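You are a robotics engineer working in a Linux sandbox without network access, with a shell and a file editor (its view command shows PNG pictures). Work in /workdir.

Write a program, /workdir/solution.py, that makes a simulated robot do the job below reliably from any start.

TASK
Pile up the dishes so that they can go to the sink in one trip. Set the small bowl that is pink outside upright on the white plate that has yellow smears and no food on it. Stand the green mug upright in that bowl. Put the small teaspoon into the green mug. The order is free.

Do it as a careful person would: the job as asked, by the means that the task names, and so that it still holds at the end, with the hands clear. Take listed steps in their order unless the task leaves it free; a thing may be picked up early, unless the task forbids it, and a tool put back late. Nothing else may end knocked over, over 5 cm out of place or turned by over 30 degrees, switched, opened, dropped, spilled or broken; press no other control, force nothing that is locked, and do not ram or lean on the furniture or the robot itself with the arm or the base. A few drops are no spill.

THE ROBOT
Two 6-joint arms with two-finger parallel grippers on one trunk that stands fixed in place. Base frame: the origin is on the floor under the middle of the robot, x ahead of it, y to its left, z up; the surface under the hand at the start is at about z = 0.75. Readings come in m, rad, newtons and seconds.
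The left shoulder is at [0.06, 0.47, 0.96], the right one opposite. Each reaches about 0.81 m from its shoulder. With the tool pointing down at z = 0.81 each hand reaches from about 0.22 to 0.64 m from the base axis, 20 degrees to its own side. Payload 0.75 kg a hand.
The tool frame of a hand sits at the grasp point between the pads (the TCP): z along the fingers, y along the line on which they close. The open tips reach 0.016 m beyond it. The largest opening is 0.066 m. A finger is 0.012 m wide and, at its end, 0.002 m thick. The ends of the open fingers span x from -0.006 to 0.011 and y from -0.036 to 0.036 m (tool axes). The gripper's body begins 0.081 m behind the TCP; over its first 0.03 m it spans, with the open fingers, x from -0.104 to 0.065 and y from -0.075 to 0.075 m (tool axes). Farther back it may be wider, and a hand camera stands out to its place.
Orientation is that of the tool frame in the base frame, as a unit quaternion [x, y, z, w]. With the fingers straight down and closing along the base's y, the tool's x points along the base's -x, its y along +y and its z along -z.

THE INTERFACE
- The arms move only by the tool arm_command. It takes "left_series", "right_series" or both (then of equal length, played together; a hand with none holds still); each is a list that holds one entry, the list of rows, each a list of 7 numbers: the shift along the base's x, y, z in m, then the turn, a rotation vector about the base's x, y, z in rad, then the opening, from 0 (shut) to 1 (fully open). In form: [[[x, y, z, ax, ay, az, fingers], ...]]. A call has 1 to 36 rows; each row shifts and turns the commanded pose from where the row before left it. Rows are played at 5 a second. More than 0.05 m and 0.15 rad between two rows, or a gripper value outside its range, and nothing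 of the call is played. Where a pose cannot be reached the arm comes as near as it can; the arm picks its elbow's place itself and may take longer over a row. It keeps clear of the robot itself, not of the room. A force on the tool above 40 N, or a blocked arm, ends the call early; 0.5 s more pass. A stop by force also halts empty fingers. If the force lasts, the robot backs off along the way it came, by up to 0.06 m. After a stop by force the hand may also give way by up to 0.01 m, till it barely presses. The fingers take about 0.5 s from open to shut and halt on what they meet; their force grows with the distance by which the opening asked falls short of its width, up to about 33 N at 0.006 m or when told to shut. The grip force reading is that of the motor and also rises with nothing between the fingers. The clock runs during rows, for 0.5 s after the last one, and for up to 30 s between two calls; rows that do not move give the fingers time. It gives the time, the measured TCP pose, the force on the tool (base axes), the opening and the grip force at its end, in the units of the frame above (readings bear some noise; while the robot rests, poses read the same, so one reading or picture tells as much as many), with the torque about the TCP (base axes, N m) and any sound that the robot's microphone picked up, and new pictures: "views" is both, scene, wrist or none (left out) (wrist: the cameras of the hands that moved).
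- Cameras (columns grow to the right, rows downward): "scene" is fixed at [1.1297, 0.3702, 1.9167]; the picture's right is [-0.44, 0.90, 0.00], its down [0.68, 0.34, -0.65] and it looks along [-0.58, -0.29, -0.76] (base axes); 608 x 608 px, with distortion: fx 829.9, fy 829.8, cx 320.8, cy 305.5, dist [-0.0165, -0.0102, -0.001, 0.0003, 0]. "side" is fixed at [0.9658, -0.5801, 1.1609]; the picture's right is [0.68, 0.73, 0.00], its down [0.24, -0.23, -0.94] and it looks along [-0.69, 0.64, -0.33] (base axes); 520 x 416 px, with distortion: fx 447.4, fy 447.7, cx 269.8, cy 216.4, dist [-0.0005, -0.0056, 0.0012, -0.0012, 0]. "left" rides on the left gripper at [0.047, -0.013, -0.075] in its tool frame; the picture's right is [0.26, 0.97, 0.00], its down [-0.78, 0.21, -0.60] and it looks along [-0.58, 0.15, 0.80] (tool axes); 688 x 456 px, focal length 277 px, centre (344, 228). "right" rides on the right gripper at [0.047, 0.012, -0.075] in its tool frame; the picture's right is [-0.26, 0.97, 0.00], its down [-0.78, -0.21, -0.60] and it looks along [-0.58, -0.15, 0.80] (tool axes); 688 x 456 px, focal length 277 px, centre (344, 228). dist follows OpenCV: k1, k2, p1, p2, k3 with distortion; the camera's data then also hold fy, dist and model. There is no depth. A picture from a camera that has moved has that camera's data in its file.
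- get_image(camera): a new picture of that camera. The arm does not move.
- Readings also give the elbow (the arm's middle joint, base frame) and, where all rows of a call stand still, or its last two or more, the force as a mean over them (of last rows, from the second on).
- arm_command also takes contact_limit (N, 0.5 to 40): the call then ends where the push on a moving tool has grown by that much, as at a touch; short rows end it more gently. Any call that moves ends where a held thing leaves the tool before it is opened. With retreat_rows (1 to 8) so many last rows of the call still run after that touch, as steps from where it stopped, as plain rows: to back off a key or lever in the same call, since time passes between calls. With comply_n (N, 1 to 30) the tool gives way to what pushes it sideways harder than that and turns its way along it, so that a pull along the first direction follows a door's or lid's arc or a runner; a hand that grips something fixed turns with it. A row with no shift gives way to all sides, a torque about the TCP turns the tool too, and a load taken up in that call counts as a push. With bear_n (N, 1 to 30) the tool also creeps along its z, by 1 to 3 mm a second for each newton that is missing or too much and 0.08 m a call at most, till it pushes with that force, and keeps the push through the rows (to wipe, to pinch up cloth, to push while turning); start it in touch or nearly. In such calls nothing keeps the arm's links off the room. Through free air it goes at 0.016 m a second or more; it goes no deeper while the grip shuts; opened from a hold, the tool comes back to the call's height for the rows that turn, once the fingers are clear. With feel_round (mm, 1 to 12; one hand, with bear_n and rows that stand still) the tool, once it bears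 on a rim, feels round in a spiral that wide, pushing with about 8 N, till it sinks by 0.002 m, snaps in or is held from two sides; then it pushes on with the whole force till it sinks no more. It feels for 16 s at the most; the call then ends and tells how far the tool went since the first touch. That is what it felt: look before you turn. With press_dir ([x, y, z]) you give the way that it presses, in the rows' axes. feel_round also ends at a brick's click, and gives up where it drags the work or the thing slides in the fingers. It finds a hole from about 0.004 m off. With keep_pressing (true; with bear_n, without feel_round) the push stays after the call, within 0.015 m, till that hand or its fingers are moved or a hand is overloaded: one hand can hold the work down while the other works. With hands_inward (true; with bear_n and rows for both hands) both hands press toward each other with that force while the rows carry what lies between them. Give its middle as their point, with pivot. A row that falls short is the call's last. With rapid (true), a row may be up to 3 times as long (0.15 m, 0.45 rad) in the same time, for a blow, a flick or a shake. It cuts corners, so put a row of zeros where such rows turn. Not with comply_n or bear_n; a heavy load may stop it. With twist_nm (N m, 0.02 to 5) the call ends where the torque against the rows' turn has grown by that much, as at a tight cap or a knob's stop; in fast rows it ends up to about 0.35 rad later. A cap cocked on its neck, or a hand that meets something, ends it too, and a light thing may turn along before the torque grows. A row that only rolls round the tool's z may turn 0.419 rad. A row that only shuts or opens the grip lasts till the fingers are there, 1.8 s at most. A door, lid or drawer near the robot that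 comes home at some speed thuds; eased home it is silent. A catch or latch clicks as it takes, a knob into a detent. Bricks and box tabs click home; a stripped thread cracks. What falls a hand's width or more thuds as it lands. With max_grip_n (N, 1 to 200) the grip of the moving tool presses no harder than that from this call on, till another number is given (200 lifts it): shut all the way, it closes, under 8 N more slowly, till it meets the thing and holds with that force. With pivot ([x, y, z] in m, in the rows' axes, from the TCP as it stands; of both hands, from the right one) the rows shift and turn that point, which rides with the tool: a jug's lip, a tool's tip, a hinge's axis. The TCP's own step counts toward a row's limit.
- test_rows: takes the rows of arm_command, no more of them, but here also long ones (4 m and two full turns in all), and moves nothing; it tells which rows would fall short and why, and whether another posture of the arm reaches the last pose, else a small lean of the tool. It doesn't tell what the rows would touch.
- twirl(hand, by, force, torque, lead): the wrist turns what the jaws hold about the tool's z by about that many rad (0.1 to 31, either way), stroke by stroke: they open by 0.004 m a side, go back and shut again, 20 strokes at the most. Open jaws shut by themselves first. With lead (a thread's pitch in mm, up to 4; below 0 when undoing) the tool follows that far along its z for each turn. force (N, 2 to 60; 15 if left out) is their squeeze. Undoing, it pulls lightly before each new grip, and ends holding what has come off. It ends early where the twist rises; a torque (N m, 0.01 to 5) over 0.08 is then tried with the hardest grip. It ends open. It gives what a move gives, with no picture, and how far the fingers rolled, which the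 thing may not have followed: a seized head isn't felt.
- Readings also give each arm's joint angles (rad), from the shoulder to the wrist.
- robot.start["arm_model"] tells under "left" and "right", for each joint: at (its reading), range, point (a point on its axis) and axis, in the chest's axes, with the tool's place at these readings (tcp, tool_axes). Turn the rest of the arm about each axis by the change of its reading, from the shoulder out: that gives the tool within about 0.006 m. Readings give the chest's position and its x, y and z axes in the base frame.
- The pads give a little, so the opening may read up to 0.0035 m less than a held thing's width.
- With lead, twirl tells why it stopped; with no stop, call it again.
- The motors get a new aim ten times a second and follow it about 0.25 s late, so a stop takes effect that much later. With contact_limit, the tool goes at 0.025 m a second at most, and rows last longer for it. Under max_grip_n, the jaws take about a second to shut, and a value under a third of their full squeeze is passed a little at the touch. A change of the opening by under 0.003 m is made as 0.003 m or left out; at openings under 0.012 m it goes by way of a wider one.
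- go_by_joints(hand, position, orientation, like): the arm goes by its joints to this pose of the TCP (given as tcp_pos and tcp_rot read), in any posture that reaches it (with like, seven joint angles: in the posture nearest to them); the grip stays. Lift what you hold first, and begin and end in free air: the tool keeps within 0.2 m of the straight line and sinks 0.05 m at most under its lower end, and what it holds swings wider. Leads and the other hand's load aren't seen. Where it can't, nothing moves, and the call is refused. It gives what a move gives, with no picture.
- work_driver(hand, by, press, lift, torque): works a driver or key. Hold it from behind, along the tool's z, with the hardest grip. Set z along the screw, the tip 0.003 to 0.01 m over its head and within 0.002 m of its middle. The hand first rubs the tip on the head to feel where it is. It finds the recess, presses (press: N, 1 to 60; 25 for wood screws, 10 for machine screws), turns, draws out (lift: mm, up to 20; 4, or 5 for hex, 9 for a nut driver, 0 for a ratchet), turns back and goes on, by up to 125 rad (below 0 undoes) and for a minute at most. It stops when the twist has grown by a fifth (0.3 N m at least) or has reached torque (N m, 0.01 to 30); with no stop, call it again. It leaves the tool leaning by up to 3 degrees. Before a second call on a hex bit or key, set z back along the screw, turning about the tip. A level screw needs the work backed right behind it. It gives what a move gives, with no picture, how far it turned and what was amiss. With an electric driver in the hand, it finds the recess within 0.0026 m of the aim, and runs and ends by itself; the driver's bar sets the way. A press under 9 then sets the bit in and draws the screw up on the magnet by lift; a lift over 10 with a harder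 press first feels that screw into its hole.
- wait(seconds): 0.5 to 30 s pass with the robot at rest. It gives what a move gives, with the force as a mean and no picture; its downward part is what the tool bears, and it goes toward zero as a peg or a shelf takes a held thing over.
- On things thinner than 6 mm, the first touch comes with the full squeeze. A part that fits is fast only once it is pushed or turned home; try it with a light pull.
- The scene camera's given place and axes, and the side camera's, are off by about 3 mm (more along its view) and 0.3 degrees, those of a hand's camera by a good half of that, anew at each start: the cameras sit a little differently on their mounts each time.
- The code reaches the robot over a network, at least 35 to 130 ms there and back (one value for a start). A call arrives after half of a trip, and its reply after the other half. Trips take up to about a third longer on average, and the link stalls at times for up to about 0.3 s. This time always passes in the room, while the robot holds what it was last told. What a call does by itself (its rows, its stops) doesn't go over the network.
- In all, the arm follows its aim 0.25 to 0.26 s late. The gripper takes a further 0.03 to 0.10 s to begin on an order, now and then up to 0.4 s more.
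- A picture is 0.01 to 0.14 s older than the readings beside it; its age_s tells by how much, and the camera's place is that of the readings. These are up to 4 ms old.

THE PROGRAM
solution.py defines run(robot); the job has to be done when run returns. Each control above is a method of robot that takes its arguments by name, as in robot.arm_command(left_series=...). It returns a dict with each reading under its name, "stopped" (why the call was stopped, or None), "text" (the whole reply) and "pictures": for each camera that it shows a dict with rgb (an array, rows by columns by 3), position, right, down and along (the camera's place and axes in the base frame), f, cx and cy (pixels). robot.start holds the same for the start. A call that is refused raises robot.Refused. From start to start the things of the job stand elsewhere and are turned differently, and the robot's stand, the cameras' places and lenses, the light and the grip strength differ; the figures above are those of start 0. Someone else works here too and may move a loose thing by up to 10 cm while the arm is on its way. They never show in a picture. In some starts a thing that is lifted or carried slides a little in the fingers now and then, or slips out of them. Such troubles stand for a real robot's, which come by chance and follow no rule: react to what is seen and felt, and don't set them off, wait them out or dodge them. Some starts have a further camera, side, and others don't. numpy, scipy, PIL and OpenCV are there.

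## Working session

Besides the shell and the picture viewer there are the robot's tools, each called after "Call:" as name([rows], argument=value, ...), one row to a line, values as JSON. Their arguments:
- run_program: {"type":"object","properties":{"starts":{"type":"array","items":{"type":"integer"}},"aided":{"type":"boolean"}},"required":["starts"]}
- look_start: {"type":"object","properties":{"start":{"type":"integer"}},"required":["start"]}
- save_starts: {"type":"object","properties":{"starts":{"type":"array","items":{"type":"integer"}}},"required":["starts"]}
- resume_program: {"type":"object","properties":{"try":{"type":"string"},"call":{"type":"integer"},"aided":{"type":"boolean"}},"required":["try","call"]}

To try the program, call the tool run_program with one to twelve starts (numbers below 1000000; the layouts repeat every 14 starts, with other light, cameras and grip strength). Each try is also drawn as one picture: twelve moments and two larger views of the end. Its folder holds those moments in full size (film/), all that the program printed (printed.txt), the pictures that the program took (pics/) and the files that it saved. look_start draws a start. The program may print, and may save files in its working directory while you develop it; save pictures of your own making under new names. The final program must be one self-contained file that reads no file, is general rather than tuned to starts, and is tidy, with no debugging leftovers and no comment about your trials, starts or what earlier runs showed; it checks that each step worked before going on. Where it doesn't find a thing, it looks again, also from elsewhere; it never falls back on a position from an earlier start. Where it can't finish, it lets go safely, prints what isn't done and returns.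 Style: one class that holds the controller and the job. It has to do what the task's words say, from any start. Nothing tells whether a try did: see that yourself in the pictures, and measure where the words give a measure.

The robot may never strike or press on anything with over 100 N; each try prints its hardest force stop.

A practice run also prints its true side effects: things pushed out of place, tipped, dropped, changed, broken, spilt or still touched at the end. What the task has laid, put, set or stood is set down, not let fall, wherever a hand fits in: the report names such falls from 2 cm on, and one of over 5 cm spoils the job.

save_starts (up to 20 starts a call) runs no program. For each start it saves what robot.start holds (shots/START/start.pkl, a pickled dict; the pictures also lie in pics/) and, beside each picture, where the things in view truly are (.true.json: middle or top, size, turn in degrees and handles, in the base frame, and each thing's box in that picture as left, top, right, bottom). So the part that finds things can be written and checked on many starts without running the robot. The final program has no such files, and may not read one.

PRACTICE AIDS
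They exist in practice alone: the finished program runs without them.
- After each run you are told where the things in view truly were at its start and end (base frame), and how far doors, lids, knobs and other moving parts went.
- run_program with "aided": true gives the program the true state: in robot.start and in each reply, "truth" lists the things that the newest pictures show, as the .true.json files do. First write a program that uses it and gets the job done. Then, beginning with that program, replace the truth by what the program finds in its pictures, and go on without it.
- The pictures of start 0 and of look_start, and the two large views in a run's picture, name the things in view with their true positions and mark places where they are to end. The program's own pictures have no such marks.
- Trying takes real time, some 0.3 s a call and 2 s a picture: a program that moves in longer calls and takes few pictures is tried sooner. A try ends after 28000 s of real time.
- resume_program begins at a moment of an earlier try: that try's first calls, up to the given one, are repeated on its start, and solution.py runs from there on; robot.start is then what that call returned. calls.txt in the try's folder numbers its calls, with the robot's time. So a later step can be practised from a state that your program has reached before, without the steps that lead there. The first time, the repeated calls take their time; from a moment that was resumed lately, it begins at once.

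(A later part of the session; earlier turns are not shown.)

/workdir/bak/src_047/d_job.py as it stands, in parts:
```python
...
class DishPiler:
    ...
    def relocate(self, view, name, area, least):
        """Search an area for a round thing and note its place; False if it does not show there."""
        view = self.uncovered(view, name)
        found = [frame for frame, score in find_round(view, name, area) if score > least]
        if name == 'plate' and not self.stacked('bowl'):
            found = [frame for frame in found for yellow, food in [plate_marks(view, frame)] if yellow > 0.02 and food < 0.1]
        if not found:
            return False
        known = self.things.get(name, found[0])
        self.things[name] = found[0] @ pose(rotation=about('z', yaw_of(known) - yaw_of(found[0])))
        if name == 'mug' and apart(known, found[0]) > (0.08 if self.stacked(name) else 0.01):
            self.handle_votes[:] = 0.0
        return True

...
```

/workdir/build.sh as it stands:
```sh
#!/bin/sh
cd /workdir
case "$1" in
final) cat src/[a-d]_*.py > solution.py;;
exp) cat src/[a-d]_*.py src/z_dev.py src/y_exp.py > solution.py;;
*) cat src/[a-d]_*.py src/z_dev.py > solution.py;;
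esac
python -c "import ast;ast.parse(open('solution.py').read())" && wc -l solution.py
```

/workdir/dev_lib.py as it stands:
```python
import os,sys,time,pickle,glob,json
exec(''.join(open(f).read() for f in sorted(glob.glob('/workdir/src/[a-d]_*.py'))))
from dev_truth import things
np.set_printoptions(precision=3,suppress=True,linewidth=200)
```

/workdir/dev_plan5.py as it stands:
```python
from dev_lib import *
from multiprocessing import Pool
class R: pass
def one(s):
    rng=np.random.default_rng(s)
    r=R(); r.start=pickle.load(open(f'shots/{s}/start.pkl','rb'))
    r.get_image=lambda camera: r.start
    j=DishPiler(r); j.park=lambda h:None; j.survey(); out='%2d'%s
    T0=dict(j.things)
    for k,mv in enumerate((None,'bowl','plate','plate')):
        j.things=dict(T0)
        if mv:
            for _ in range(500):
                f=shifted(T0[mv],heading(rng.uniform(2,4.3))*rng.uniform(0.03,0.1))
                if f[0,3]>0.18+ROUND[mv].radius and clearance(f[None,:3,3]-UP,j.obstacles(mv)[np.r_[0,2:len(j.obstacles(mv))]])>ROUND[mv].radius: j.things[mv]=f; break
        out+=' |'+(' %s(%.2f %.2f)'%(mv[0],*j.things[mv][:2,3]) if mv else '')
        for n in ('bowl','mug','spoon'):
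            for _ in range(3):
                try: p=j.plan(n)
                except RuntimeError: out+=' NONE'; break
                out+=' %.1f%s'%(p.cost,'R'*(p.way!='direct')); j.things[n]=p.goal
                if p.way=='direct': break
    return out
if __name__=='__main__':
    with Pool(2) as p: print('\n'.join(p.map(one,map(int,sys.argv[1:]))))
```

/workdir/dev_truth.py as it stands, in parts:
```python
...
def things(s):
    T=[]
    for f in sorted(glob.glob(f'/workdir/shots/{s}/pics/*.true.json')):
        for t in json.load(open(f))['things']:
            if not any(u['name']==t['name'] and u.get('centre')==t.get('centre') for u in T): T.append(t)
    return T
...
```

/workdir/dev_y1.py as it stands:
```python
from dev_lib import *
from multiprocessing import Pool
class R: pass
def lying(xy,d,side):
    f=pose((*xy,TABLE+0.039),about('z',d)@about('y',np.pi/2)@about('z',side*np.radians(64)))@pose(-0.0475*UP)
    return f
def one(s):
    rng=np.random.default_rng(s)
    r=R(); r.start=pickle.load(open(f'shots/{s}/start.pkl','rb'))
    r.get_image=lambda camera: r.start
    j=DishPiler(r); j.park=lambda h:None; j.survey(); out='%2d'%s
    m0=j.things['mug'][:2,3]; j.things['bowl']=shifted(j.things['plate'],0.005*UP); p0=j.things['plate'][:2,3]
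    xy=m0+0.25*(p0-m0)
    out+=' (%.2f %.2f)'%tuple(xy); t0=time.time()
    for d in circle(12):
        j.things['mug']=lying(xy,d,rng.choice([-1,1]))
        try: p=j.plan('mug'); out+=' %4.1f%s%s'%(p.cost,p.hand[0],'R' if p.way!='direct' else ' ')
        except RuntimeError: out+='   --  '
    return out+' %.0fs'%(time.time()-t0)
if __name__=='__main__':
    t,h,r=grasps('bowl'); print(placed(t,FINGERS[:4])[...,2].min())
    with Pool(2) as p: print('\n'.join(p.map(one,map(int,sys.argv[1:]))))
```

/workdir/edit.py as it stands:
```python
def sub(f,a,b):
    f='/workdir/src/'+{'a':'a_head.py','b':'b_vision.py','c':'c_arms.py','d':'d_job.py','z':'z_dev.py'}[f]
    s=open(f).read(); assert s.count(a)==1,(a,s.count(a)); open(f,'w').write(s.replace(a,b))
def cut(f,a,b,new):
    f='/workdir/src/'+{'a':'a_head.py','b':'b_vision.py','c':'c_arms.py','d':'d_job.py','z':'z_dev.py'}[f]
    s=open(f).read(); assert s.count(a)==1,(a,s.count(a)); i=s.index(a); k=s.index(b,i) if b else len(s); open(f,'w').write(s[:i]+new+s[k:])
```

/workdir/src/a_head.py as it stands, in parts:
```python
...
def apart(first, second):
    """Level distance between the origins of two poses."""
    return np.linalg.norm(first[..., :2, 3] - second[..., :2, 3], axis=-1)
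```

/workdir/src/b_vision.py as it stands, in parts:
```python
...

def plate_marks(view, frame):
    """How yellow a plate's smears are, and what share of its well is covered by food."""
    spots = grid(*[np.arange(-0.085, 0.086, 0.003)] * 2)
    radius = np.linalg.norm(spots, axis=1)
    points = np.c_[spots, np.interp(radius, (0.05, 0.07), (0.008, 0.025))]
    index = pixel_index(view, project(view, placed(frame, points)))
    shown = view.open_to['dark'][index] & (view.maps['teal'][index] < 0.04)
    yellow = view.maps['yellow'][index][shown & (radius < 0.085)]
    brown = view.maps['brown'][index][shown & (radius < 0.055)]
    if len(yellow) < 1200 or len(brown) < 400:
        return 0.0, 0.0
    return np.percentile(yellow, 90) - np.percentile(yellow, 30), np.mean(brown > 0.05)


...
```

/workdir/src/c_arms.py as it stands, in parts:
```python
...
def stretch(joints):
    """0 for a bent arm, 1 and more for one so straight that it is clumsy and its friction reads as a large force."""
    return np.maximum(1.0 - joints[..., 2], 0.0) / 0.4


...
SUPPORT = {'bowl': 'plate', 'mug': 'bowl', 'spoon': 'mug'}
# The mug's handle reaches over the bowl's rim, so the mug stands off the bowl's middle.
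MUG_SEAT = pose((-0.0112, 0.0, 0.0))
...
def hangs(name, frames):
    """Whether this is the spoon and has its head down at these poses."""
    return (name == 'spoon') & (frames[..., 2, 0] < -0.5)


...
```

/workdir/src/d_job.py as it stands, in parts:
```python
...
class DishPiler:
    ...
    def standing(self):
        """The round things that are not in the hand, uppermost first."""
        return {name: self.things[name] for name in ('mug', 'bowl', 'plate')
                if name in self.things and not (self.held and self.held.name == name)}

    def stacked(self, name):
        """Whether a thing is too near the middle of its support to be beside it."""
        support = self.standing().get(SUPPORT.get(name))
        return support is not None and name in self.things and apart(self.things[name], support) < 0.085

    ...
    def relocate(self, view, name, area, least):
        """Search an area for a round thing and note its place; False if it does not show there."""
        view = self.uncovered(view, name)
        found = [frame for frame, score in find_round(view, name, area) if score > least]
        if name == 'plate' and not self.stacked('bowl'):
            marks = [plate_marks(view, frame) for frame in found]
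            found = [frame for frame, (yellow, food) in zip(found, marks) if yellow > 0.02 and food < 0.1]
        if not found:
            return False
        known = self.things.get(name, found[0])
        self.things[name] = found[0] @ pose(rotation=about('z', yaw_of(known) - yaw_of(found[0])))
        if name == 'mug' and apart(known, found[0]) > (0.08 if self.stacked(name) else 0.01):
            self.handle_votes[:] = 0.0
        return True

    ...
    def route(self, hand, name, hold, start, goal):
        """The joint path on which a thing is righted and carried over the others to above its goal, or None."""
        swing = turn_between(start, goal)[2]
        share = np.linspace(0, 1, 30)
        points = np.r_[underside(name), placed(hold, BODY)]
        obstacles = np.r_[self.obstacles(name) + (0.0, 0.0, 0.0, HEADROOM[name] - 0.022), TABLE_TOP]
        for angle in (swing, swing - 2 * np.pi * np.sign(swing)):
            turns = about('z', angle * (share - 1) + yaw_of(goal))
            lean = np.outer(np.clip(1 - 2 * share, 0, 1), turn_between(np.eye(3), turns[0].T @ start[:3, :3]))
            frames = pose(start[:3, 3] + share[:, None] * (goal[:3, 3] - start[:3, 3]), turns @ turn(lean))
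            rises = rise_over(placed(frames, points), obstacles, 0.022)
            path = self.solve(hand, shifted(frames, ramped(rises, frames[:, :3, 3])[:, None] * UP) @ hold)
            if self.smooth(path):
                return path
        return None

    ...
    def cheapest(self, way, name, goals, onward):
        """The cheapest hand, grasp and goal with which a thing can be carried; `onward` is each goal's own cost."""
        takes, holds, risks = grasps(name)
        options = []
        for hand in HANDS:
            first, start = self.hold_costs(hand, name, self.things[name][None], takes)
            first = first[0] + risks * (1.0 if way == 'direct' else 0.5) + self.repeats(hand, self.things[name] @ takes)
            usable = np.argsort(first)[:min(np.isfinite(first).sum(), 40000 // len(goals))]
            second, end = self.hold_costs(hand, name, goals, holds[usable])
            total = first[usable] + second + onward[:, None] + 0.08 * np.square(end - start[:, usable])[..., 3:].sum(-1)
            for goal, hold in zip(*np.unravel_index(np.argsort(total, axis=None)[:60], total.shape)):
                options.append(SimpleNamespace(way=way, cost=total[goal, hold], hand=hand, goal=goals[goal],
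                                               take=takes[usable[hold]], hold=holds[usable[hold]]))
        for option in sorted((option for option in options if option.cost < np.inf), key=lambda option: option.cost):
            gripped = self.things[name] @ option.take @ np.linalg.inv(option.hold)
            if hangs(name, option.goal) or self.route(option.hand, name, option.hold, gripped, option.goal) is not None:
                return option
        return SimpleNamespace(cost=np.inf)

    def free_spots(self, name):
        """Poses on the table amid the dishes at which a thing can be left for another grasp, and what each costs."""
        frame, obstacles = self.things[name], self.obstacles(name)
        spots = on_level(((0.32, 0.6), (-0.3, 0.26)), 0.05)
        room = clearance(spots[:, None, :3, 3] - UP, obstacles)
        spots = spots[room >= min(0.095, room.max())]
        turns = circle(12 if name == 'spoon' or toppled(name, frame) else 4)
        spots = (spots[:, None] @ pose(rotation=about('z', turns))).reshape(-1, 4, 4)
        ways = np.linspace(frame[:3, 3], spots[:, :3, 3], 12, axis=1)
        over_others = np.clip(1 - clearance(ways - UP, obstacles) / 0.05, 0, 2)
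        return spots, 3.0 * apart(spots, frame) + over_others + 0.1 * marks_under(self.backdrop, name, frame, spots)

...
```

View /workdir/runs/053_start131/film.png

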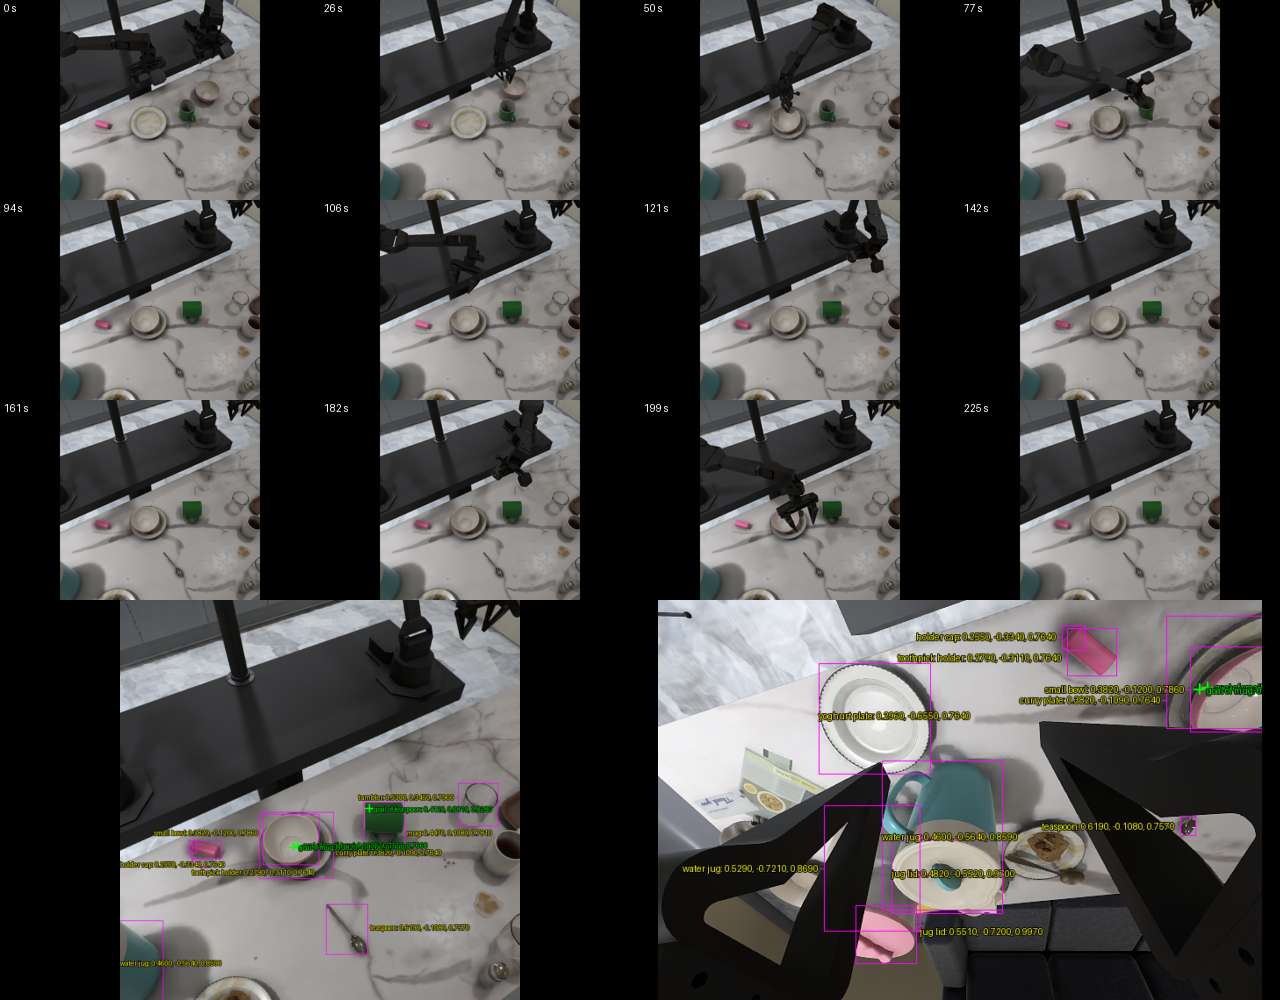

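```bash
cd /workdir && cat > /tmp/e2.py <<'E'
from edit import *
sub('d',"""        if name == 'plate' and not self.stacked('bowl'):
            marks = [plate_marks(view, frame) for frame in found]
            found = [frame for frame, (yellow, food) in zip(found, marks) if yellow > 0.02 and food < 0.1]
""","""        if name == 'plate':
            # The bowl hides the smears once it is on the plate.
            bowl = self.standing().get('bowl')
            found = [frame for frame in found if bowl is not None and apart(frame, bowl) < ON_TOP or smeared(view, frame)]
""")
sub('d',"apart(self.things[name], support) < 0.085","apart(self.things[name], support) < ON_TOP")
sub('c',"""# The mug's handle reaches""","""# A thing this near the middle of its support cannot be beside it.
ON_TOP = 0.085
# The mug's handle reaches""")
sub('d','"""Whether a thing is too near the middle of its support to be beside it."""','"""Whether a thing is on or in its support at all."""')
sub('b','''def plate_marks(view, frame):
    """How yellow a plate's smears are, and what share of its well is covered by food."""''','''def smeared(view, frame):
    """Whether a plate has yellow smears and no food in its well."""''')
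sub('b',"""    if len(yellow) < 1200 or len(brown) < 400:
        return 0.0, 0.0
    return np.percentile(yellow, 90) - np.percentile(yellow, 30), np.mean(brown > 0.05)
""","""    if len(yellow) < 1200 or len(brown) < 400:
        return False
    return np.percentile(yellow, 90) - np.percentile(yellow, 30) > 0.02 and np.mean(brown > 0.05) < 0.1
""")
sub('d',"""            found = [frame for frame in found if bowl is not None and apart(frame, bowl) < ON_TOP or smeared(view, frame)]
""","""            found = [frame for frame in found
                     if bowl is not None and apart(frame, bowl) < ON_TOP or smeared(view, frame)]
""")
E
PYTHONPATH=/workdir python /tmp/e2.py; ./build.sh; cat show.sh
```

```text
1862 solution.py
#!/bin/sh
# show.sh RUN FROM WIDTH : compact printed log
f=$(ls -d /workdir/runs/$1*|head -1)/printed.txt
tail -n +${2:-1} $f | grep -v '^    ' | sed -E 's/ p \([^)]*\)(\[[^]]*\])?//; s/0\.([0-9]{3})/.\1/g; s/ e\[[^]]*\] r\[[^]]*\]//; s/ look//' | cut -c1-${3:-150}
```

Call:
resume_program(try="038_start131", call=62, aided=true)

```text
start 131: the program ran to its end; ended at 259 s after 104 calls; force stops 11, the hardest at 40 N; side effects: none; picture: runs/054_start131/film.png
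truly, at the start (base frame, m): small bowl middle [0.389, 0.251, 0.781], turned 11.0 degrees; curry plate middle [0.382, -0.108, 0.764], turned -100.0 degrees; mug middle [0.454, 0.084, 0.797], turned -3.0 degrees; teaspoon middle [0.619, -0.108, 0.757], turned 7.0 degrees; tumbler middle [0.53, 0.345, 0.796], turned -90.0 degrees; toothpick holder middle [0.279, -0.311, 0.764], turned -46.0 degrees; bread crumb middle [0.61, 0.2, 0.752], turned -90.0 degrees; holder cap middle [0.255, -0.334, 0.764], turned -49.0 degrees; mug middle [0.665, 0.325, 0.797], turned 110.0 degrees
truly, at the end (base frame, m): small bowl middle [0.382, -0.12, 0.786], turned -31.0 degrees; curry plate middle [0.382, -0.109, 0.764], turned -100.0 degrees; mug middle [0.378, -0.129, 0.82], turned -110.0 degrees; teaspoon middle [0.372, -0.096, 0.841], turned -78.0 degrees; jug lid middle [0.482, -0.552, 0.97], turned 28.0 degrees; water jug middle [0.46, -0.564, 0.859], turned 28.0 degrees; holder cap middle [0.255, -0.334, 0.764], turned -49.0 degrees; toothpick holder middle [0.279, -0.311, 0.764], turned -46.0 degrees; yoghurt plate middle [0.296, -0.655, 0.764], turned -15.0 degrees; jug lid middle [0.551, -0.72, 0.997], turned 2.0 degrees; tumbler middle [0.53, 0.345, 0.796], turned -90.0 degrees
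                                                                                                                                                                                                                                                                                                                                                                                                                                                                                                                                                                                                                                                                                                                                                                                                                                                                                                                                                                                                                                                                                                                                                                                                                                                                                                                                                                                                                                                                                                                                                                                                                                                                                                                                                                                                                                                                                                                                                                                                                                                                                                                                                                                                                                                                                                                                                                                                                                                                                                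                          
TILTS {'b': 0, 'p': 0, 'm': 3, 's': 62}
END calls 104 clock 259.3 cpu 14
```

```bash
cd /workdir && ./show.sh 054 1 170
```

```text
1 94s SURVEY m (.411 .072 .789 t89)[4 -5 4 T89] b (.383 -.120 .755 t0)[1 -0 -0 T0] s (.624 -.109 .750 t0)[5 -1 0 T0]
UNDONE ['mug', 'spoon']
4 100s l S:bmp W: g.0659 
PLAN mug left 3.48 direct elbow 1.42 tilt 49 40 
7 109s l S:bmp W: g.0420 m (.411 .074 .786 t88)[3 -1 -1 T89]
10 112s l S:bmp W: g.0420 m (.410 .074 .786 t88)[1 -1 -4 T89]
13 114s l S:bmp W: g.0420 m (.411 .074 .786 t88)[1 -1 -4 T89]
17 118s l S:bmp W: g.0420 m (.410 .073 .786 t89)[1 -2 -4 T89]
22 124s l S:bmp W: g.0050 m* (.413 .075 .805 t86)[0 -2 2 T79]
23 STOPPED stopped in row 26 (left hand): the force on the tool passed its limit 
23 SLIDE mug [ 8. -3.  8.] g.0050 T23 z.852
24 STOPPED stopped in row 4 (left hand): the force on the tool passed its limit a
25 STOPPED stopped in row 6 (left hand): the force on the tool passed its limit a
26 STOPPED stopped in row 4 (left hand): the force on the tool passed its limit a
27 STOPPED stopped in row 4 (left hand): the force on the tool passed its limit a
28 STOPPED stopped in row 5 (left hand): the force on the tool passed its limit a
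Trouble: the left arm is held up
32 141s l S:bmp W: g.0050 m* (.416 .016 .862 t24)[1 -3 2 T18]
33 STOPPED stopped in row 10 (left hand): the force on the tool passed its limit 
33 SLIDE mug [-8.  2. -2.] g.0050 T13 z.888
34 STOPPED stopped in row 5 (left hand): the force on the tool passed its limit a
35 STOPPED stopped in row 6 (left hand): the force on the tool passed its limit a
36 STOPPED stopped in row 6 (left hand): the force on the tool passed its limit a
37 STOPPED stopped in row 4 (left hand): the force on the tool passed its limit a
43 165s l S:bmp W: g.0050 m* (.398 -.108 .796 t4)[2 -2 5 T8]
48 169s l S:bmp W: g.0050 m* (.385 -.109 .796 t0)[4 -3 5 T4]
51 171s l S:bmp W: g.0050 m* (.387 -.108 .796 t1)[3 -2 6 T4]
58 land [7.7 6.1 5.6 5.6]
63 193s SURVEY m (.376 -.114 .773 t6)[-2 -2 2 T3] b (.383 -.120 .755 t0)[1 -0 -0 T0] s (.625 -.108 .750 t0)[6 -0 0 T0]
UNDONE ['spoon']
PLAN spoon right 1.59 direct elbow 1.02 tilt 27 45 along -33 skew 0
66 198s r S:bmp W: g.0659 s (.625 -.108 .750 t0)[6 -0 0 T0]
68 203s sight z.849 s (.611 -.109 .748 t1)[-8 -1 -2 T0]
70 206s sight z.793 s (.616 -.109 .743 t2)[-3 -1 -7 T0]
78 land [15.9 13.2 11.2  6.7  2.6  2.5  2.6  2.6]
79 214s sight z.767 s (.617 -.109 .748 t1)[-2 -1 -2 T0]
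84 219s r S:bp W: g.0070 s* (.617 -.113 .774 t2)[-3 -2 -3 T10]
87 226s r S:bmp W: g.0070 s* (.374 -.098 .997 t71)[2 3 3 T71]
91 230s r S:bmp W: g.0070 s* (.372 -.100 .957 t72)[3 2 2 T73]
94 234s r S:bmp W: g.0070 s* (.372 -.100 .870 t72)[3 3 1 T73]
96 land [ 2.6 -1.4]
100 246s SURVEY m (.388 -.113 .773 t1)[4 -1 0 T3] b (.383 -.121 .755 t0)[1 -1 -0 T0]
103 252s r S:bmp W: g.0659 
UNDONE []
TILTS {'b': 0, 'p': 0, 'm': 3, 's': 62}
END calls 104 clock 259.3 cpu 14
```

View /workdir/runs/054_start131/film.png

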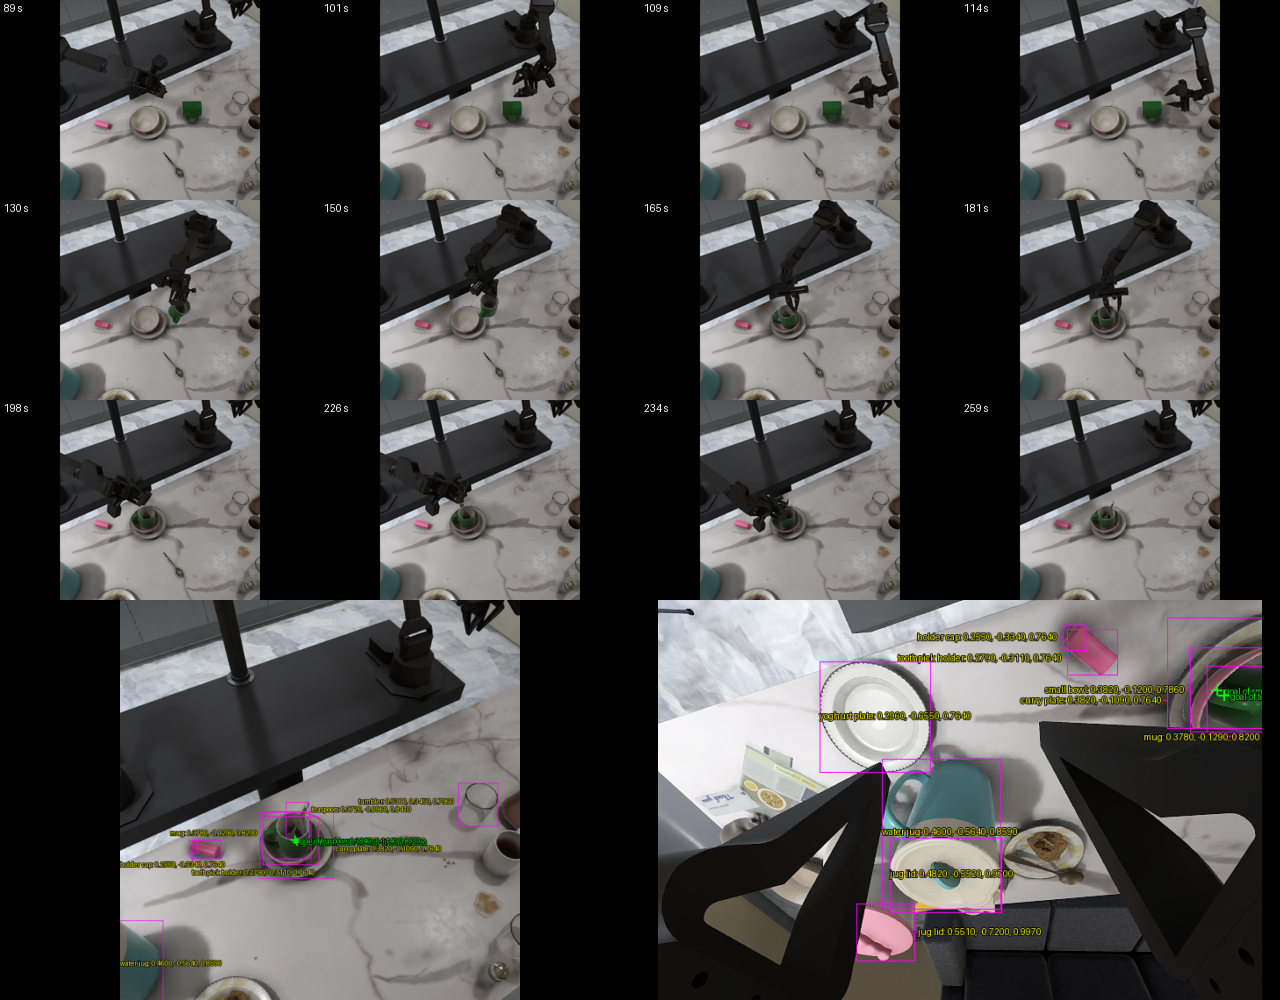

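```bash
cd /workdir && cat dev_log.py; python dev_log.py 054_start131 20 42
```

```text
from dev_lib import *
R=glob.glob(f'/workdir/runs/{sys.argv[1]}*')[0]; log,snaps=pickle.load(open(R+'/log.pkl','rb'))
a,b=int(sys.argv[2]),int(sys.argv[3])
for n,name,kw,rep in log:
    if a<=n<=b and name!='get_image' and 'clock' in rep:
        h='left' if 'left_series' in kw else 'right'
        q=np.array(rep[h+'_joint angles'])[[0,1,3,4,5,6]]
        rows=np.array(kw[h+'_series'][0]) if h+'_series' in kw else np.zeros((1,7))
        print(n,h[0],len(rows),'d',np.round(rows[:,:3].sum(0)*1000).astype(int),'q',np.round(q,2),'p',np.round(rep[h+'_tcp_pos'],3),'F',np.round(rep[h+'_contact_force']).astype(int),'g%.4f'%rep[h+'_finger_gap'],(rep['stopped'] or '')[:18])
20 l 3 d [ 4 -3 11] q [ 0.39  0.84  1.3   0.8   1.5  -1.78] p [0.425 0.168 0.831] F [  9  -4 -13] g0.0050 
23 l 26 d [  -8 -104   80] q [ 0.9   0.94  0.61 -0.17  1.76 -1.66] p [0.424 0.063 0.904] F [ 12 -16   1] g0.0050 stopped in row 26 
24 l 29 d [ -20 -135   49] q [ 0.91  0.92  0.63 -0.19  1.74 -1.64] p [0.423 0.062 0.908] F [-11  14  -6] g0.0050 stopped in row 4 (
25 l 28 d [ -19 -135   45] q [ 0.93  0.91  0.64 -0.22  1.74 -1.63] p [0.419 0.059 0.91 ] F [-12  16  -6] g0.0050 stopped in row 6 (
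26 l 27 d [ -16 -132   42] q [ 0.93  0.91  0.65 -0.23  1.73 -1.62] p [0.42  0.059 0.91 ] F [ 10 -13   2] g0.0050 stopped in row 4 (
27 l 26 d [ -17 -132   43] q [ 0.94  0.9   0.66 -0.24  1.72 -1.63] p [0.419 0.058 0.911] F [  7 -12   2] g0.0050 stopped in row 4 (
28 l 26 d [ -15 -131   42] q [ 0.95  0.9   0.66 -0.26  1.72 -1.63] p [0.418 0.055 0.913] F [-3  6 -3] g0.0050 stopped in row 5 (
29 l 2 d [0 0 0] q [ 0.95  0.9   0.66 -0.26  1.72 -1.63] p [0.418 0.055 0.913] F [-4  5 -3] g0.0050 
30 l 9 d [ 2  2 37] q [ 0.95  0.92  0.49 -0.26  1.85 -1.66] p [0.42  0.056 0.951] F [-7 10 -4] g0.0050 
33 l 28 d [ -26 -135   -7] q [ 1.02  0.92  0.55 -0.36  1.76 -1.73] p [0.411 0.036 0.939] F [-3  4  0] g0.0050 stopped in row 10 
34 l 22 d [ -16 -113   11] q [ 1.03  0.9   0.6  -0.38  1.74 -1.73] p [0.409 0.036 0.939] F [-2  4 -1] g0.0050 stopped in row 5 (
35 l 21 d [ -14 -113   11] q [ 1.06  0.89  0.65 -0.43  1.67 -1.74] p [0.406 0.027 0.932] F [-6  8 -2] g0.0050 stopped in row 6 (
36 l 20 d [ -10 -104   19] q [ 1.08  0.86  0.68 -0.47  1.63 -1.76] p [0.402 0.018 0.943] F [-5  8 -4] g0.0050 stopped in row 6 (
37 l 17 d [ -6 -96   8] q [ 1.09  0.85  0.72 -0.49  1.6  -1.76] p [0.4   0.017 0.937] F [-6 13 -3] g0.0050 stopped in row 4 (
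38 l 22 d [-6 15 59] q [ 1.09  0.76  0.68 -0.49  1.71 -1.82] p [0.395 0.033 0.998] F [-2  3  1] g0.0050 
39 l 22 d [   1 -110  -46] q [ 1.17  0.76  0.95 -0.58  1.02 -2.25] p [ 0.393 -0.073  0.942] F [-12  25  -5] g0.0050 
40 l 7 d [ -4  -5 -56] q [ 1.18  0.8   1.04 -0.67  0.89 -2.14] p [ 0.392 -0.079  0.894] F [ 2 -6  4] g0.0050 
41 l 2 d [ 5  4 -3] q [ 1.18  0.81  1.04 -0.67  0.9  -2.14] p [ 0.393 -0.077  0.888] F [-6 13  1] g0.0050 
```

```bash
cd /workdir && cat > /tmp/e3.py <<'E'
from edit import *
sub('d',"lean = np.outer(np.clip(1 - 2 * share, 0, 1), turn_between","lean = np.outer(1 - share, turn_between")
cut('d',"        for option in sorted((option for option in options","    def free_spots",'''        best = SimpleNamespace(cost=np.inf)
        for option in sorted(options, key=lambda option: option.cost):
            if option.cost >= best.cost:
                break
            if not hangs(name, option.goal):
                gripped = self.things[name] @ option.take @ np.linalg.inv(option.hold)
                if (path := self.route(option.hand, name, option.hold, gripped, option.goal)) is None:
                    continue
                option.cost += 10 * (stretch(path).max() ** 2 - stretch(path[[0, -1]]).max() ** 2)
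            best = min(best, option, key=lambda option: option.cost)
        return best

''')
E
PYTHONPATH=/workdir python /tmp/e3.py; ./build.sh; python dev_y1.py 0 1 2 3 4 5 6 7; python dev_plan5.py 0 1 2 3 4 5 6 7 8 9 10 11 12 13
```

```text
1868 solution.py
0.023915687547000852
 0 (0.46 0.00)   --   19.8lR  8.2lR  5.5l   5.9l   8.6l    --     --    7.1r   4.8r   5.8r  17.2rR 8s
 1 (0.55 -0.08)   --     --     --   22.6lR  9.1lR  5.4r   7.8r  15.8r   6.6r   5.4r  11.4r    --   6s
 2 (0.43 -0.02)   --   16.8lR  7.8lR  8.0lR  8.8lR  6.1r   5.7r   7.3r  15.6rR  5.4r   4.1r  16.3rR 7s
 3 (0.49 0.09)   --   15.7lR  8.5lR  8.1lR  8.7lR  8.5lR  6.9r   4.4r   6.0r   8.6r  22.8rR   --   6s
 4 (0.52 0.09)   --   25.6lR 10.2l   4.1l   4.7l   7.9l   6.3l  23.0lR  7.5r  10.9rR   --     --   7s
 5 (0.42 0.03)   --   11.8lR  9.1lR  8.2l   9.1lR  8.4lR  4.8r  10.0r    --     --     --     --   6s
 6 (0.56 0.09)   --     --    9.9lR  5.2l   4.6l   6.8l   3.4l   4.4l   7.5r    --     --     --   6s
 7 (0.46 0.06)   --   13.1lR  7.7lR  6.1l   8.1l   8.2lR  4.2r   4.0r   4.9r   3.8r   8.0r  27.1rR 6s
 0 | 0.6 1.7 8.7R 1.3 | b(0.38 0.21) 0.1 1.7 8.7R 1.3 | p(0.28 -0.02) 0.6 1.7 8.4R 1.1 | p(0.27 -0.06) 0.8 1.7 8.6R 1.2
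 1 | 0.1 3.2 0.9 | b(0.26 0.17) 0.4 3.2 0.9 | p(0.30 -0.19) 0.1 3.3 0.9 | p(0.32 -0.15) 0.1 3.3 0.8
 2 | 0.1 1.9 6.6R 1.2 | b(0.31 0.07) 0.1 1.9 6.6R 1.2 | p(0.28 -0.22) 0.1 1.9 6.3R 1.0 | p(0.28 -0.18) 0.1 1.9 6.0R 1.1
 3 | 0.3 3.6 7.6R 2.7 | b(0.26 0.22) 0.4 3.6 7.6R 2.7 | p(0.32 -0.18) 1.1 5.2R 1.2 6.9R 3.2 | p(0.34 -0.08) 0.1 1.8 6.3R 3.0
 4 | 0.0 1.6 5.7R 1.2 | b(0.37 0.17) 0.0 1.6 5.7R 1.2 | p(0.33 -0.06) 0.0 1.6 5.1R 2.4 | p(0.29 -0.04) 0.0 1.6 4.1R 1.5
 5 | 1.9 1.9 2.2 | b(0.32 0.19) 1.2 1.9 2.2 | p(0.33 -0.12) 2.3 1.7 0.8 | p(0.35 -0.06) 3.1 1.6 1.1
 6 | 0.0 2.7 6.6R 2.4 | b(0.28 0.23) 0.0 2.7 6.6R 2.4 | p(0.29 -0.01) 0.0 2.7 6.6R 2.4 | p(0.27 -0.04) 0.0 3.4 5.3R 1.0
 7 | 0.1 1.7 2.8 | b(0.26 0.15) 0.1 1.7 2.8 | p(0.27 -0.15) 0.5 2.3 2.3 | p(0.27 -0.15) 0.5 2.4 2.3
 8 | 0.4 6.0 5.9R 1.3 | b(0.26 0.12) 0.2 6.0 5.9R 1.3 | p(0.29 -0.20) 0.4 6.0 5.6R 1.4 | p(0.32 -0.18) 0.4 6.0 5.7R 1.6
 9 | 1.6 2.7 1.5 | b(0.30 0.15) 0.3 2.7 1.5 | p(0.28 -0.13) 0.1 2.8 1.1 | p(0.28 -0.18) 1.6 2.8 1.6
10 | 0.0 1.1 1.5 | b(0.25 -0.07) 0.0 1.1 1.5 | p(0.31 -0.34) 0.0 1.1 1.5 | p(0.30 -0.31) 0.0 1.1 1.5
11 | 0.0 4.2 1.2 | b(0.38 0.19) 0.0 4.2 1.2 | p(0.28 -0.11) 0.0 4.1 1.2 | p(0.28 -0.07) 0.0 4.2 1.2
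12 | 0.4 1.7 2.9 | b(0.35 0.22) 0.1 1.7 2.9 | p(0.29 -0.07) 0.4 1.7 2.9 | p(0.29 -0.07) 0.4 1.7 2.9
13 | 0.1 1.7 4.5R 1.6 | b(0.28 0.15) 0.0 1.7 4.5R 1.6 | p(0.30 -0.10) 0.1 1.7 4.3R 1.3 | p(0.28 0.01) 0.1 1.7 4.8R 1.4
```

Call:
resume_program(try="038_start132", call=54, aided=true)

```text
start 132: the program ran to its end; ended at 516 s after 231 calls; force stops 2, the hardest at 40 N; side effects: shelf mug tipped; shelf mug was dropped, not set down; mug was let fall 9 cm into its place; picture: runs/055_start132/film.png
truly, at the start (base frame, m): small bowl middle [0.33, 0.241, 0.781], turned 34.0 degrees; curry plate middle [0.288, -0.006, 0.764], turned -61.0 degrees; mug middle [0.659, 0.148, 0.797], turned 59.0 degrees; teaspoon middle [0.577, -0.072, 0.757], turned -107.0 degrees; toothpick holder middle [0.279, -0.211, 0.764], turned -46.0 degrees; holder cap middle [0.254, -0.234, 0.764], turned -49.0 degrees; tumbler middle [0.53, 0.445, 0.796], turned -90.0 degrees; bread crumb middle [0.61, 0.3, 0.752], turned -90.0 degrees; jug lid middle [0.482, -0.452, 0.97], turned 28.0 degrees; mug middle [0.665, 0.425, 0.797], turned 110.0 degrees; chicken scrap middle [0.63, -0.282, 0.765], turned -117.0 degrees
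truly, at the end (base frame, m): small bowl middle [0.269, -0.017, 0.786], turned 17.0 degrees; curry plate middle [0.288, -0.006, 0.764], turned -61.0 degrees; mug middle [0.465, 0.134, 0.781], turned -90.0 degrees; teaspoon middle [0.577, -0.072, 0.757], turned -107.0 degrees; jug lid middle [0.482, -0.452, 0.97], turned 28.0 degrees; water jug middle [0.46, -0.464, 0.859], turned 28.0 degrees; yoghurt plate middle [0.296, -0.555, 0.764], turned -15.0 degrees; jug lid middle [0.551, -0.62, 0.997], turned 2.0 degrees; holder cap middle [0.254, -0.234, 0.764], turned -49.0 degrees; water jug middle [0.529, -0.621, 0.869], turned 2.0 degrees; toothpick holder middle [0.279, -0.211, 0.764], turned -46.0 degrees; tumbler middle [0.53, 0.445, 0.796], turned -90.0 degrees
                                                                                                                                                                                                                                                                                                                                                                                                                                                                                                                                                                                                                                                                                                                                                                                                                                                                                                                                                                                                                                                                                                                                                                                                                                                                                                                                                                                                                                                                                                                                                                                                                                                                                    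                                                                                                                                                                                                                                                                                                                                                                                                                                                                                                                                                                                                                                                                                                                                                                                                                                      
TILTS {'b': 0, 'p': 0, 'm': 89, 's': 0}
END calls 231 clock 515.6 cpu 44
```

Call:
resume_program(try="038_start134", call=25, aided=true)

```text
start 134: the program ran to its end; ended at 332 s after 184 calls; force stops 0; side effects: none; picture: runs/056_start134/film.png
truly, at the start (base frame, m): small bowl middle [0.278, 0.146, 0.781], turned 94.0 degrees; curry plate middle [0.34, -0.224, 0.764], turned -120.0 degrees; mug middle [0.648, -0.099, 0.797], turned -139.0 degrees; teaspoon middle [0.621, -0.366, 0.757], turned -176.0 degrees; tumbler middle [0.53, 0.245, 0.796], turned -90.0 degrees; toothpick holder middle [0.279, -0.411, 0.764], turned -46.0 degrees; bread crumb middle [0.61, 0.1, 0.752], turned -90.0 degrees; holder cap middle [0.255, -0.434, 0.764], turned -49.0 degrees; mug middle [0.665, 0.225, 0.797], turned 110.0 degrees
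truly, at the end (base frame, m): small bowl middle [0.34, -0.22, 0.786], turned 86.0 degrees; curry plate middle [0.341, -0.225, 0.764], turned -119.0 degrees; mug middle [0.34, -0.228, 0.821], turned -94.0 degrees; teaspoon middle [0.331, -0.198, 0.844], turned -65.0 degrees; jug lid middle [0.482, -0.652, 0.97], turned 28.0 degrees; holder cap middle [0.255, -0.434, 0.764], turned -49.0 degrees; toothpick holder middle [0.279, -0.411, 0.764], turned -46.0 degrees; water jug middle [0.46, -0.664, 0.859], turned 28.0 degrees; yoghurt plate middle [0.296, -0.755, 0.764], turned -15.0 degrees
                                                                                                                                                                                                                                                                                                                                                                                                                                                                                                                                                                                                                                                                                                                                                                                                                                                                                                                                                                                                                                                                                                                                                                                                                                                                                                                                                                                                                                                                                                                                                                                                                                                                                                                                                                                                                                                                        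                                                                                                                                                                                                                                                                                                                                                                                                                                                                                                                                                                                                                                                  
TILTS {'b': 0, 'p': 0, 'm': 5, 's': 66}
END calls 184 clock 332.3 cpu 30
```

Call:
resume_program(try="038_start135", call=61, aided=true)

```text
start 135: the program ran to its end; ended at 287 s after 122 calls; force stops 0; side effects: none; picture: runs/057_start135/film.png
truly, at the start (base frame, m): small bowl middle [0.328, 0.2, 0.781], turned -44.0 degrees; curry plate middle [0.303, -0.177, 0.764], turned -85.0 degrees; mug middle [0.566, 0.007, 0.797], turned 92.0 degrees; teaspoon middle [0.56, -0.215, 0.757], turned 66.0 degrees; toothpick holder middle [0.279, -0.361, 0.764], turned -46.0 degrees; holder cap middle [0.255, -0.384, 0.764], turned -49.0 degrees; tumbler middle [0.53, 0.295, 0.796], turned -90.0 degrees
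truly, at the end (base frame, m): small bowl middle [0.309, -0.171, 0.786], turned -30.0 degrees; curry plate middle [0.304, -0.177, 0.764], turned -84.0 degrees; mug middle [0.317, -0.174, 0.821], turned -27.0 degrees; teaspoon middle [0.292, -0.156, 0.841], turned -55.0 degrees; jug lid middle [0.482, -0.602, 0.97], turned 28.0 degrees; holder cap middle [0.255, -0.384, 0.764], turned -49.0 degrees; toothpick holder middle [0.279, -0.361, 0.764], turned -46.0 degrees; water jug middle [0.46, -0.614, 0.859], turned 28.0 degrees; yoghurt plate middle [0.296, -0.705, 0.764], turned -15.0 degrees; jug lid middle [0.551, -0.77, 0.997], turned 2.0 degrees
                                                                                                                                                                                                                                                                                                                                                                                                                                                                                                                                                                                                                                                                                                                                                                                                                                                                                                                                                                                                                                                                                                                                                                                                                                                                                                                                                                                                                                                                                                                                                                                                                                                                                                                                                                                                           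                                                                                                                                                                                                                                                                                                                                                                                                                                                                                                                                                                                                                                                                                                               
TILTS {'b': 0, 'p': 0, 'm': 3, 's': 62}
END calls 122 clock 286.8 cpu 22
```

Call:
resume_program(try="038_start136", call=62, aided=true)

```text
start 136: the program ran to its end; ended at 353 s after 97 calls; force stops 0; side effects: shelf mug tipped; shelf mug was dropped, not set down; mug was let fall 8 cm into its place; picture: runs/058_start136/film.png
truly, at the start (base frame, m): small bowl middle [0.278, -0.033, 0.781], turned 32.0 degrees; curry plate middle [0.342, -0.304, 0.764], turned 53.0 degrees; mug middle [0.524, -0.231, 0.797], turned -90.0 degrees; teaspoon middle [0.616, -0.245, 0.757], turned 98.0 degrees; tumbler middle [0.53, 0.145, 0.796], turned -90.0 degrees; toothpick holder middle [0.279, -0.511, 0.764], turned -46.0 degrees; bread crumb middle [0.598, -0.003, 0.752], turned 60.0 degrees; bread crumb middle [0.61, 0.0, 0.752], turned -90.0 degrees; holder cap middle [0.255, -0.534, 0.764], turned -49.0 degrees; bread crumb middle [0.614, -0.013, 0.752], turned -40.0 degrees; bread crumb middle [0.617, 0.011, 0.752], turned 10.0 degrees
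truly, at the end (base frame, m): small bowl middle [0.343, -0.301, 0.786], turned 0.0 degrees; curry plate middle [0.342, -0.304, 0.764], turned 53.0 degrees; mug middle [0.575, -0.192, 0.783], turned -34.0 degrees; teaspoon middle [0.625, -0.253, 0.757], turned 93.0 degrees; toothpick holder middle [0.279, -0.511, 0.764], turned -46.0 degrees; holder cap middle [0.255, -0.534, 0.764], turned -49.0 degrees; jug lid middle [0.482, -0.752, 0.97], turned 28.0 degrees; water jug middle [0.46, -0.764, 0.859], turned 28.0 degrees
                                                                                                                                                                                                                                                                                                                                                                                                                                                                                                                                                                                                                                                                                                                                                                                                                                                                                                                                                                                                                                                                                                                                                                                                                                                                                                                                                                                                                                                                                                                                                                                                                                                                                                                                                                                                                                                                                                                                            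                                                                                                                                                                                                                                                                                                                                                                                                                                                                                                                                                                              
TILTS {'b': 0, 'p': 0, 'm': 89, 's': 13}
END calls 97 clock 352.4 cpu 40
```

```bash
cd /workdir && ./show.sh 055 1 130 | head -50; echo; ./show.sh 058 1 130 | head -24; echo;  ./show.sh 056 1 130 | head -22
```

```text
1 84s SURVEY b (.271 -.019 .755 t0)[2 -2 0 T0] m (.423 .148 .788 t88)[5 -4 2 T89] s (.579 -.074 .750 t0)[2 -2 0 T0]
UNDONE ['bowl', 'mug', 'spoon']
4 90s l S:bmp W: g.0659 
PLAN mug left 28.07 relay elbow 0.95 tilt 54 62 
7 97s l S:bmp W: g.0418 m (.415 .149 .778 t92)[-4 -4 -14 T89]
Trouble: the left arm cannot go straight there
19 117s SURVEY b (.271 -.019 .755 t0)[2 -2 0 T0] m (.423 .148 .788 t87)[6 -4 2 T89] s (.579 -.075 .750 t0)[2 -3 0 T0]
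UNDONE ['bowl', 'mug', 'spoon']
22 123s l S:bmp W: g.0648 m (.422 .147 .780 t85)[5 -5 -5 T89]
PLAN mug left 27.20 relay elbow 0.96 tilt 53 62 
25 130s l S:bmp W: g.0418 m (.419 .147 .783 t88)[2 -4 -5 T89]
Trouble: the left arm cannot go straight there
37 150s SURVEY b (.271 -.019 .755 t0)[2 -2 0 T0] m (.526 .147 .801 t103)[16 -5 2 T89] s (.578 -.075 .750 t0)[1 -3 0 T0]
UNDONE ['bowl', 'mug', 'spoon']
40 156s l S:bmp W: g.0648 m (.519 .146 .788 t94)[7 -5 -5 T89]
PLAN mug left 8.49 relay elbow 1.92 tilt 55 40 
43 163s l S:bmp W: g.0418 m (.421 .148 .780 t86)[4 -4 -5 T89]
PLAN mug left 29.09 relay elbow 0.94 tilt 55 62 
47 174s l S:bmp W: g.0418 m (.414 .149 .775 t91)[-4 -4 -15 T89]
Trouble: the left arm cannot go straight there
59 195s SURVEY b (.271 -.019 .755 t0)[2 -2 0 T0] m (.423 .148 .788 t88)[5 -4 2 T89] s (.578 -.075 .750 t0)[1 -3 0 T0]
UNDONE ['bowl', 'mug', 'spoon']
62 200s l S:bmp W: g.0648 m (.421 .146 .782 t87)[4 -5 -3 T89]
PLAN mug left 28.63 relay elbow 0.96 tilt 57 62 
65 207s l S:bmp W: g.0418 m (.419 .148 .781 t88)[2 -4 -5 T89]
Trouble: the left arm cannot go straight there
77 228s SURVEY b (.271 -.019 .755 t0)[2 -2 0 T0] m (.527 .148 .803 t105)[19 -4 1 T89] s (.578 -.075 .750 t0)[1 -3 0 T0]
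UNDONE ['bowl', 'mug', 'spoon']
80 233s l S:bmp W: g.0648 m (.522 .147 .794 t96)[11 -5 0 T89]
PLAN mug left 8.12 relay elbow 1.94 tilt 57 40 
83 241s l S:bmp W: g.0418 m (.519 .147 .790 t94)[7 -4 -2 T89]
86 243s l S:bmp W: g.0418 m (.422 .148 .786 t88)[4 -4 -1 T89]
Trouble: no hand can bring the mug to the bowl
91 255s SURVEY b (.271 -.019 .755 t0)[2 -2 0 T0] m (.525 .147 .801 t103)[16 -5 2 T89] s (.578 -.075 .750 t0)[1 -3 0 T0]
UNDONE ['bowl', 'mug', 'spoon']
94 260s l S:bmp W: g.0652 m (.519 .146 .789 t94)[7 -4 -5 T89]
PLAN mug left 8.46 relay elbow 1.92 tilt 56 40 
97 268s l S:bmp W: g.0421 m (.421 .148 .782 t87)[4 -4 -4 T89]
PLAN mug left 29.78 relay elbow 0.93 tilt 55 62 
101 279s l S:bmp W: g.0421 m (.419 .148 .783 t89)[1 -5 -3 T89]
Trouble: the left arm cannot go straight there
103 STOPPED stopped in row 1 (left hand): the force on the tool passed its limit a
114 300s SURVEY b (.272 -.019 .755 t0)[3 -2 0 T0] m (.528 .148 .802 t105)[19 -5 2 T89] s (.578 -.075 .750 t0)[1 -3 0 T0]
UNDONE ['bowl', 'mug', 'spoon']
117 305s l S:bmp W: g.0652 m (.427 .146 .789 t85)[10 -5 3 T89]
PLAN mug left 26.83 relay elbow 1.00 tilt 65 62 
120 312s l S:bmp W: g.0421 m (.417 .149 .779 t89)[-1 -4 -9 T89]
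Trouble: the left arm cannot go straight there
132 332s SURVEY b (.271 -.019 .755 t0)[2 -2 0 T0] m (.423 .146 .788 t88)[6 -5 2 T89] s (.578 -.075 .750 t0)[1 -3 0 T0]
UNDONE ['bowl', 'mug', 'spoon']

1 92s SURVEY b (.350 -.303 .755 t0)[7 -2 0 T0] m (.599 -.140 .793 t93)[10 4 -3 T89]
UNDONE ['mug', 'spoon']
4 102s r S:bmp W: g.0659 
Trouble: no hand can bring the mug to the bowl
9 115s SURVEY b (.350 -.303 .755 t0)[7 -2 0 T0] m (.544 -.218 .787 t86)[12 2 5 T89]
UNDONE ['mug', 'spoon']
12 124s r S:bmp W: g.0659 
Trouble: no hand can bring the mug to the bowl
17 136s SURVEY b (.350 -.303 .755 t0)[7 -2 0 T0] m (.544 -.219 .786 t86)[12 1 4 T89]
UNDONE ['mug', 'spoon']
20 145s r S:bmp W: g.0659 
Trouble: no hand can bring the mug to the bowl
25 158s SURVEY b (.350 -.303 .755 t0)[7 -2 0 T0] m (.598 -.140 .792 t93)[10 4 -3 T89]
UNDONE ['mug', 'spoon']
28 167s r S:bmp W: g.0659 
Trouble: no hand can bring the mug to the bowl
33 180s SURVEY b (.350 -.303 .755 t0)[7 -2 0 T0] m (.544 -.219 .787 t86)[11 1 3 T89]
UNDONE ['mug', 'spoon']
36 189s r S:bmp W: g.0659 
Trouble: no hand can bring the mug to the bowl
41 201s SURVEY b (.350 -.303 .755 t0)[7 -2 0 T0] m (.544 -.219 .787 t86)[11 1 3 T89]
UNDONE ['mug', 'spoon']
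44 210s r S:bmp W: g.0659 
Trouble: no hand can bring the mug to the bowl

1 44s SURVEY m (.663 -.085 .750 t0)[0 2 0 T0] s (.617 -.364 .750 t0)[-4 2 0 T0]
4 49s r S:mp W: g.0660 
7 55s r S:mp W: g.0660 
11 66s l S:mp W: g.0660 
14 68s l S:mp W: g.0660 
18 76s r S:mp W: g.0660 
21 81s r S:mp W: g.0660 
25 94s l S:mp W: g.0660 
28 97s l S:mp W: g.0660 
Trouble: the bowl was not found
33 106s SURVEY m (.663 -.085 .750 t0)[0 2 0 T0] b (.325 -.112 .763 t31)[6 2 -2 T30] s (.617 -.364 .750 t0)[-4 2 0 T0]
UNDONE ['bowl', 'mug', 'spoon']
36 111s r S:bmp W: g.0660 
PLAN bowl right 0.10 direct elbow 1.39 tilt 16 20 
39 114s r S:bmp W: g.0500 b (.324 -.114 .761 t32)[5 1 -5 T30]
43 117s r S:bmp W: g.0500 b (.318 -.110 .764 t29)[1 4 -1 T30]
46 120s r S:bmp W: g.0500 b (.319 -.110 .763 t30)[2 4 -2 T30]
49 123s r S:bmp W: g.0500 b (.321 -.112 .762 t31)[3 3 -4 T30]
55 129s r S:bmp W: g.0500 b (.321 -.112 .762 t32)[3 3 -4 T30]
59 133s r S:bmp W: g.0085 b* (.316 -.119 .777 t37)[-0 0 -3 T34]
63 139s r S:bmp W: g.0085 b* (.337 -.226 .819 t2)[1 -1 -1 T3]
64 SLIDE bowl [-8. -1.  0.] g.0085 T3 z.853
```

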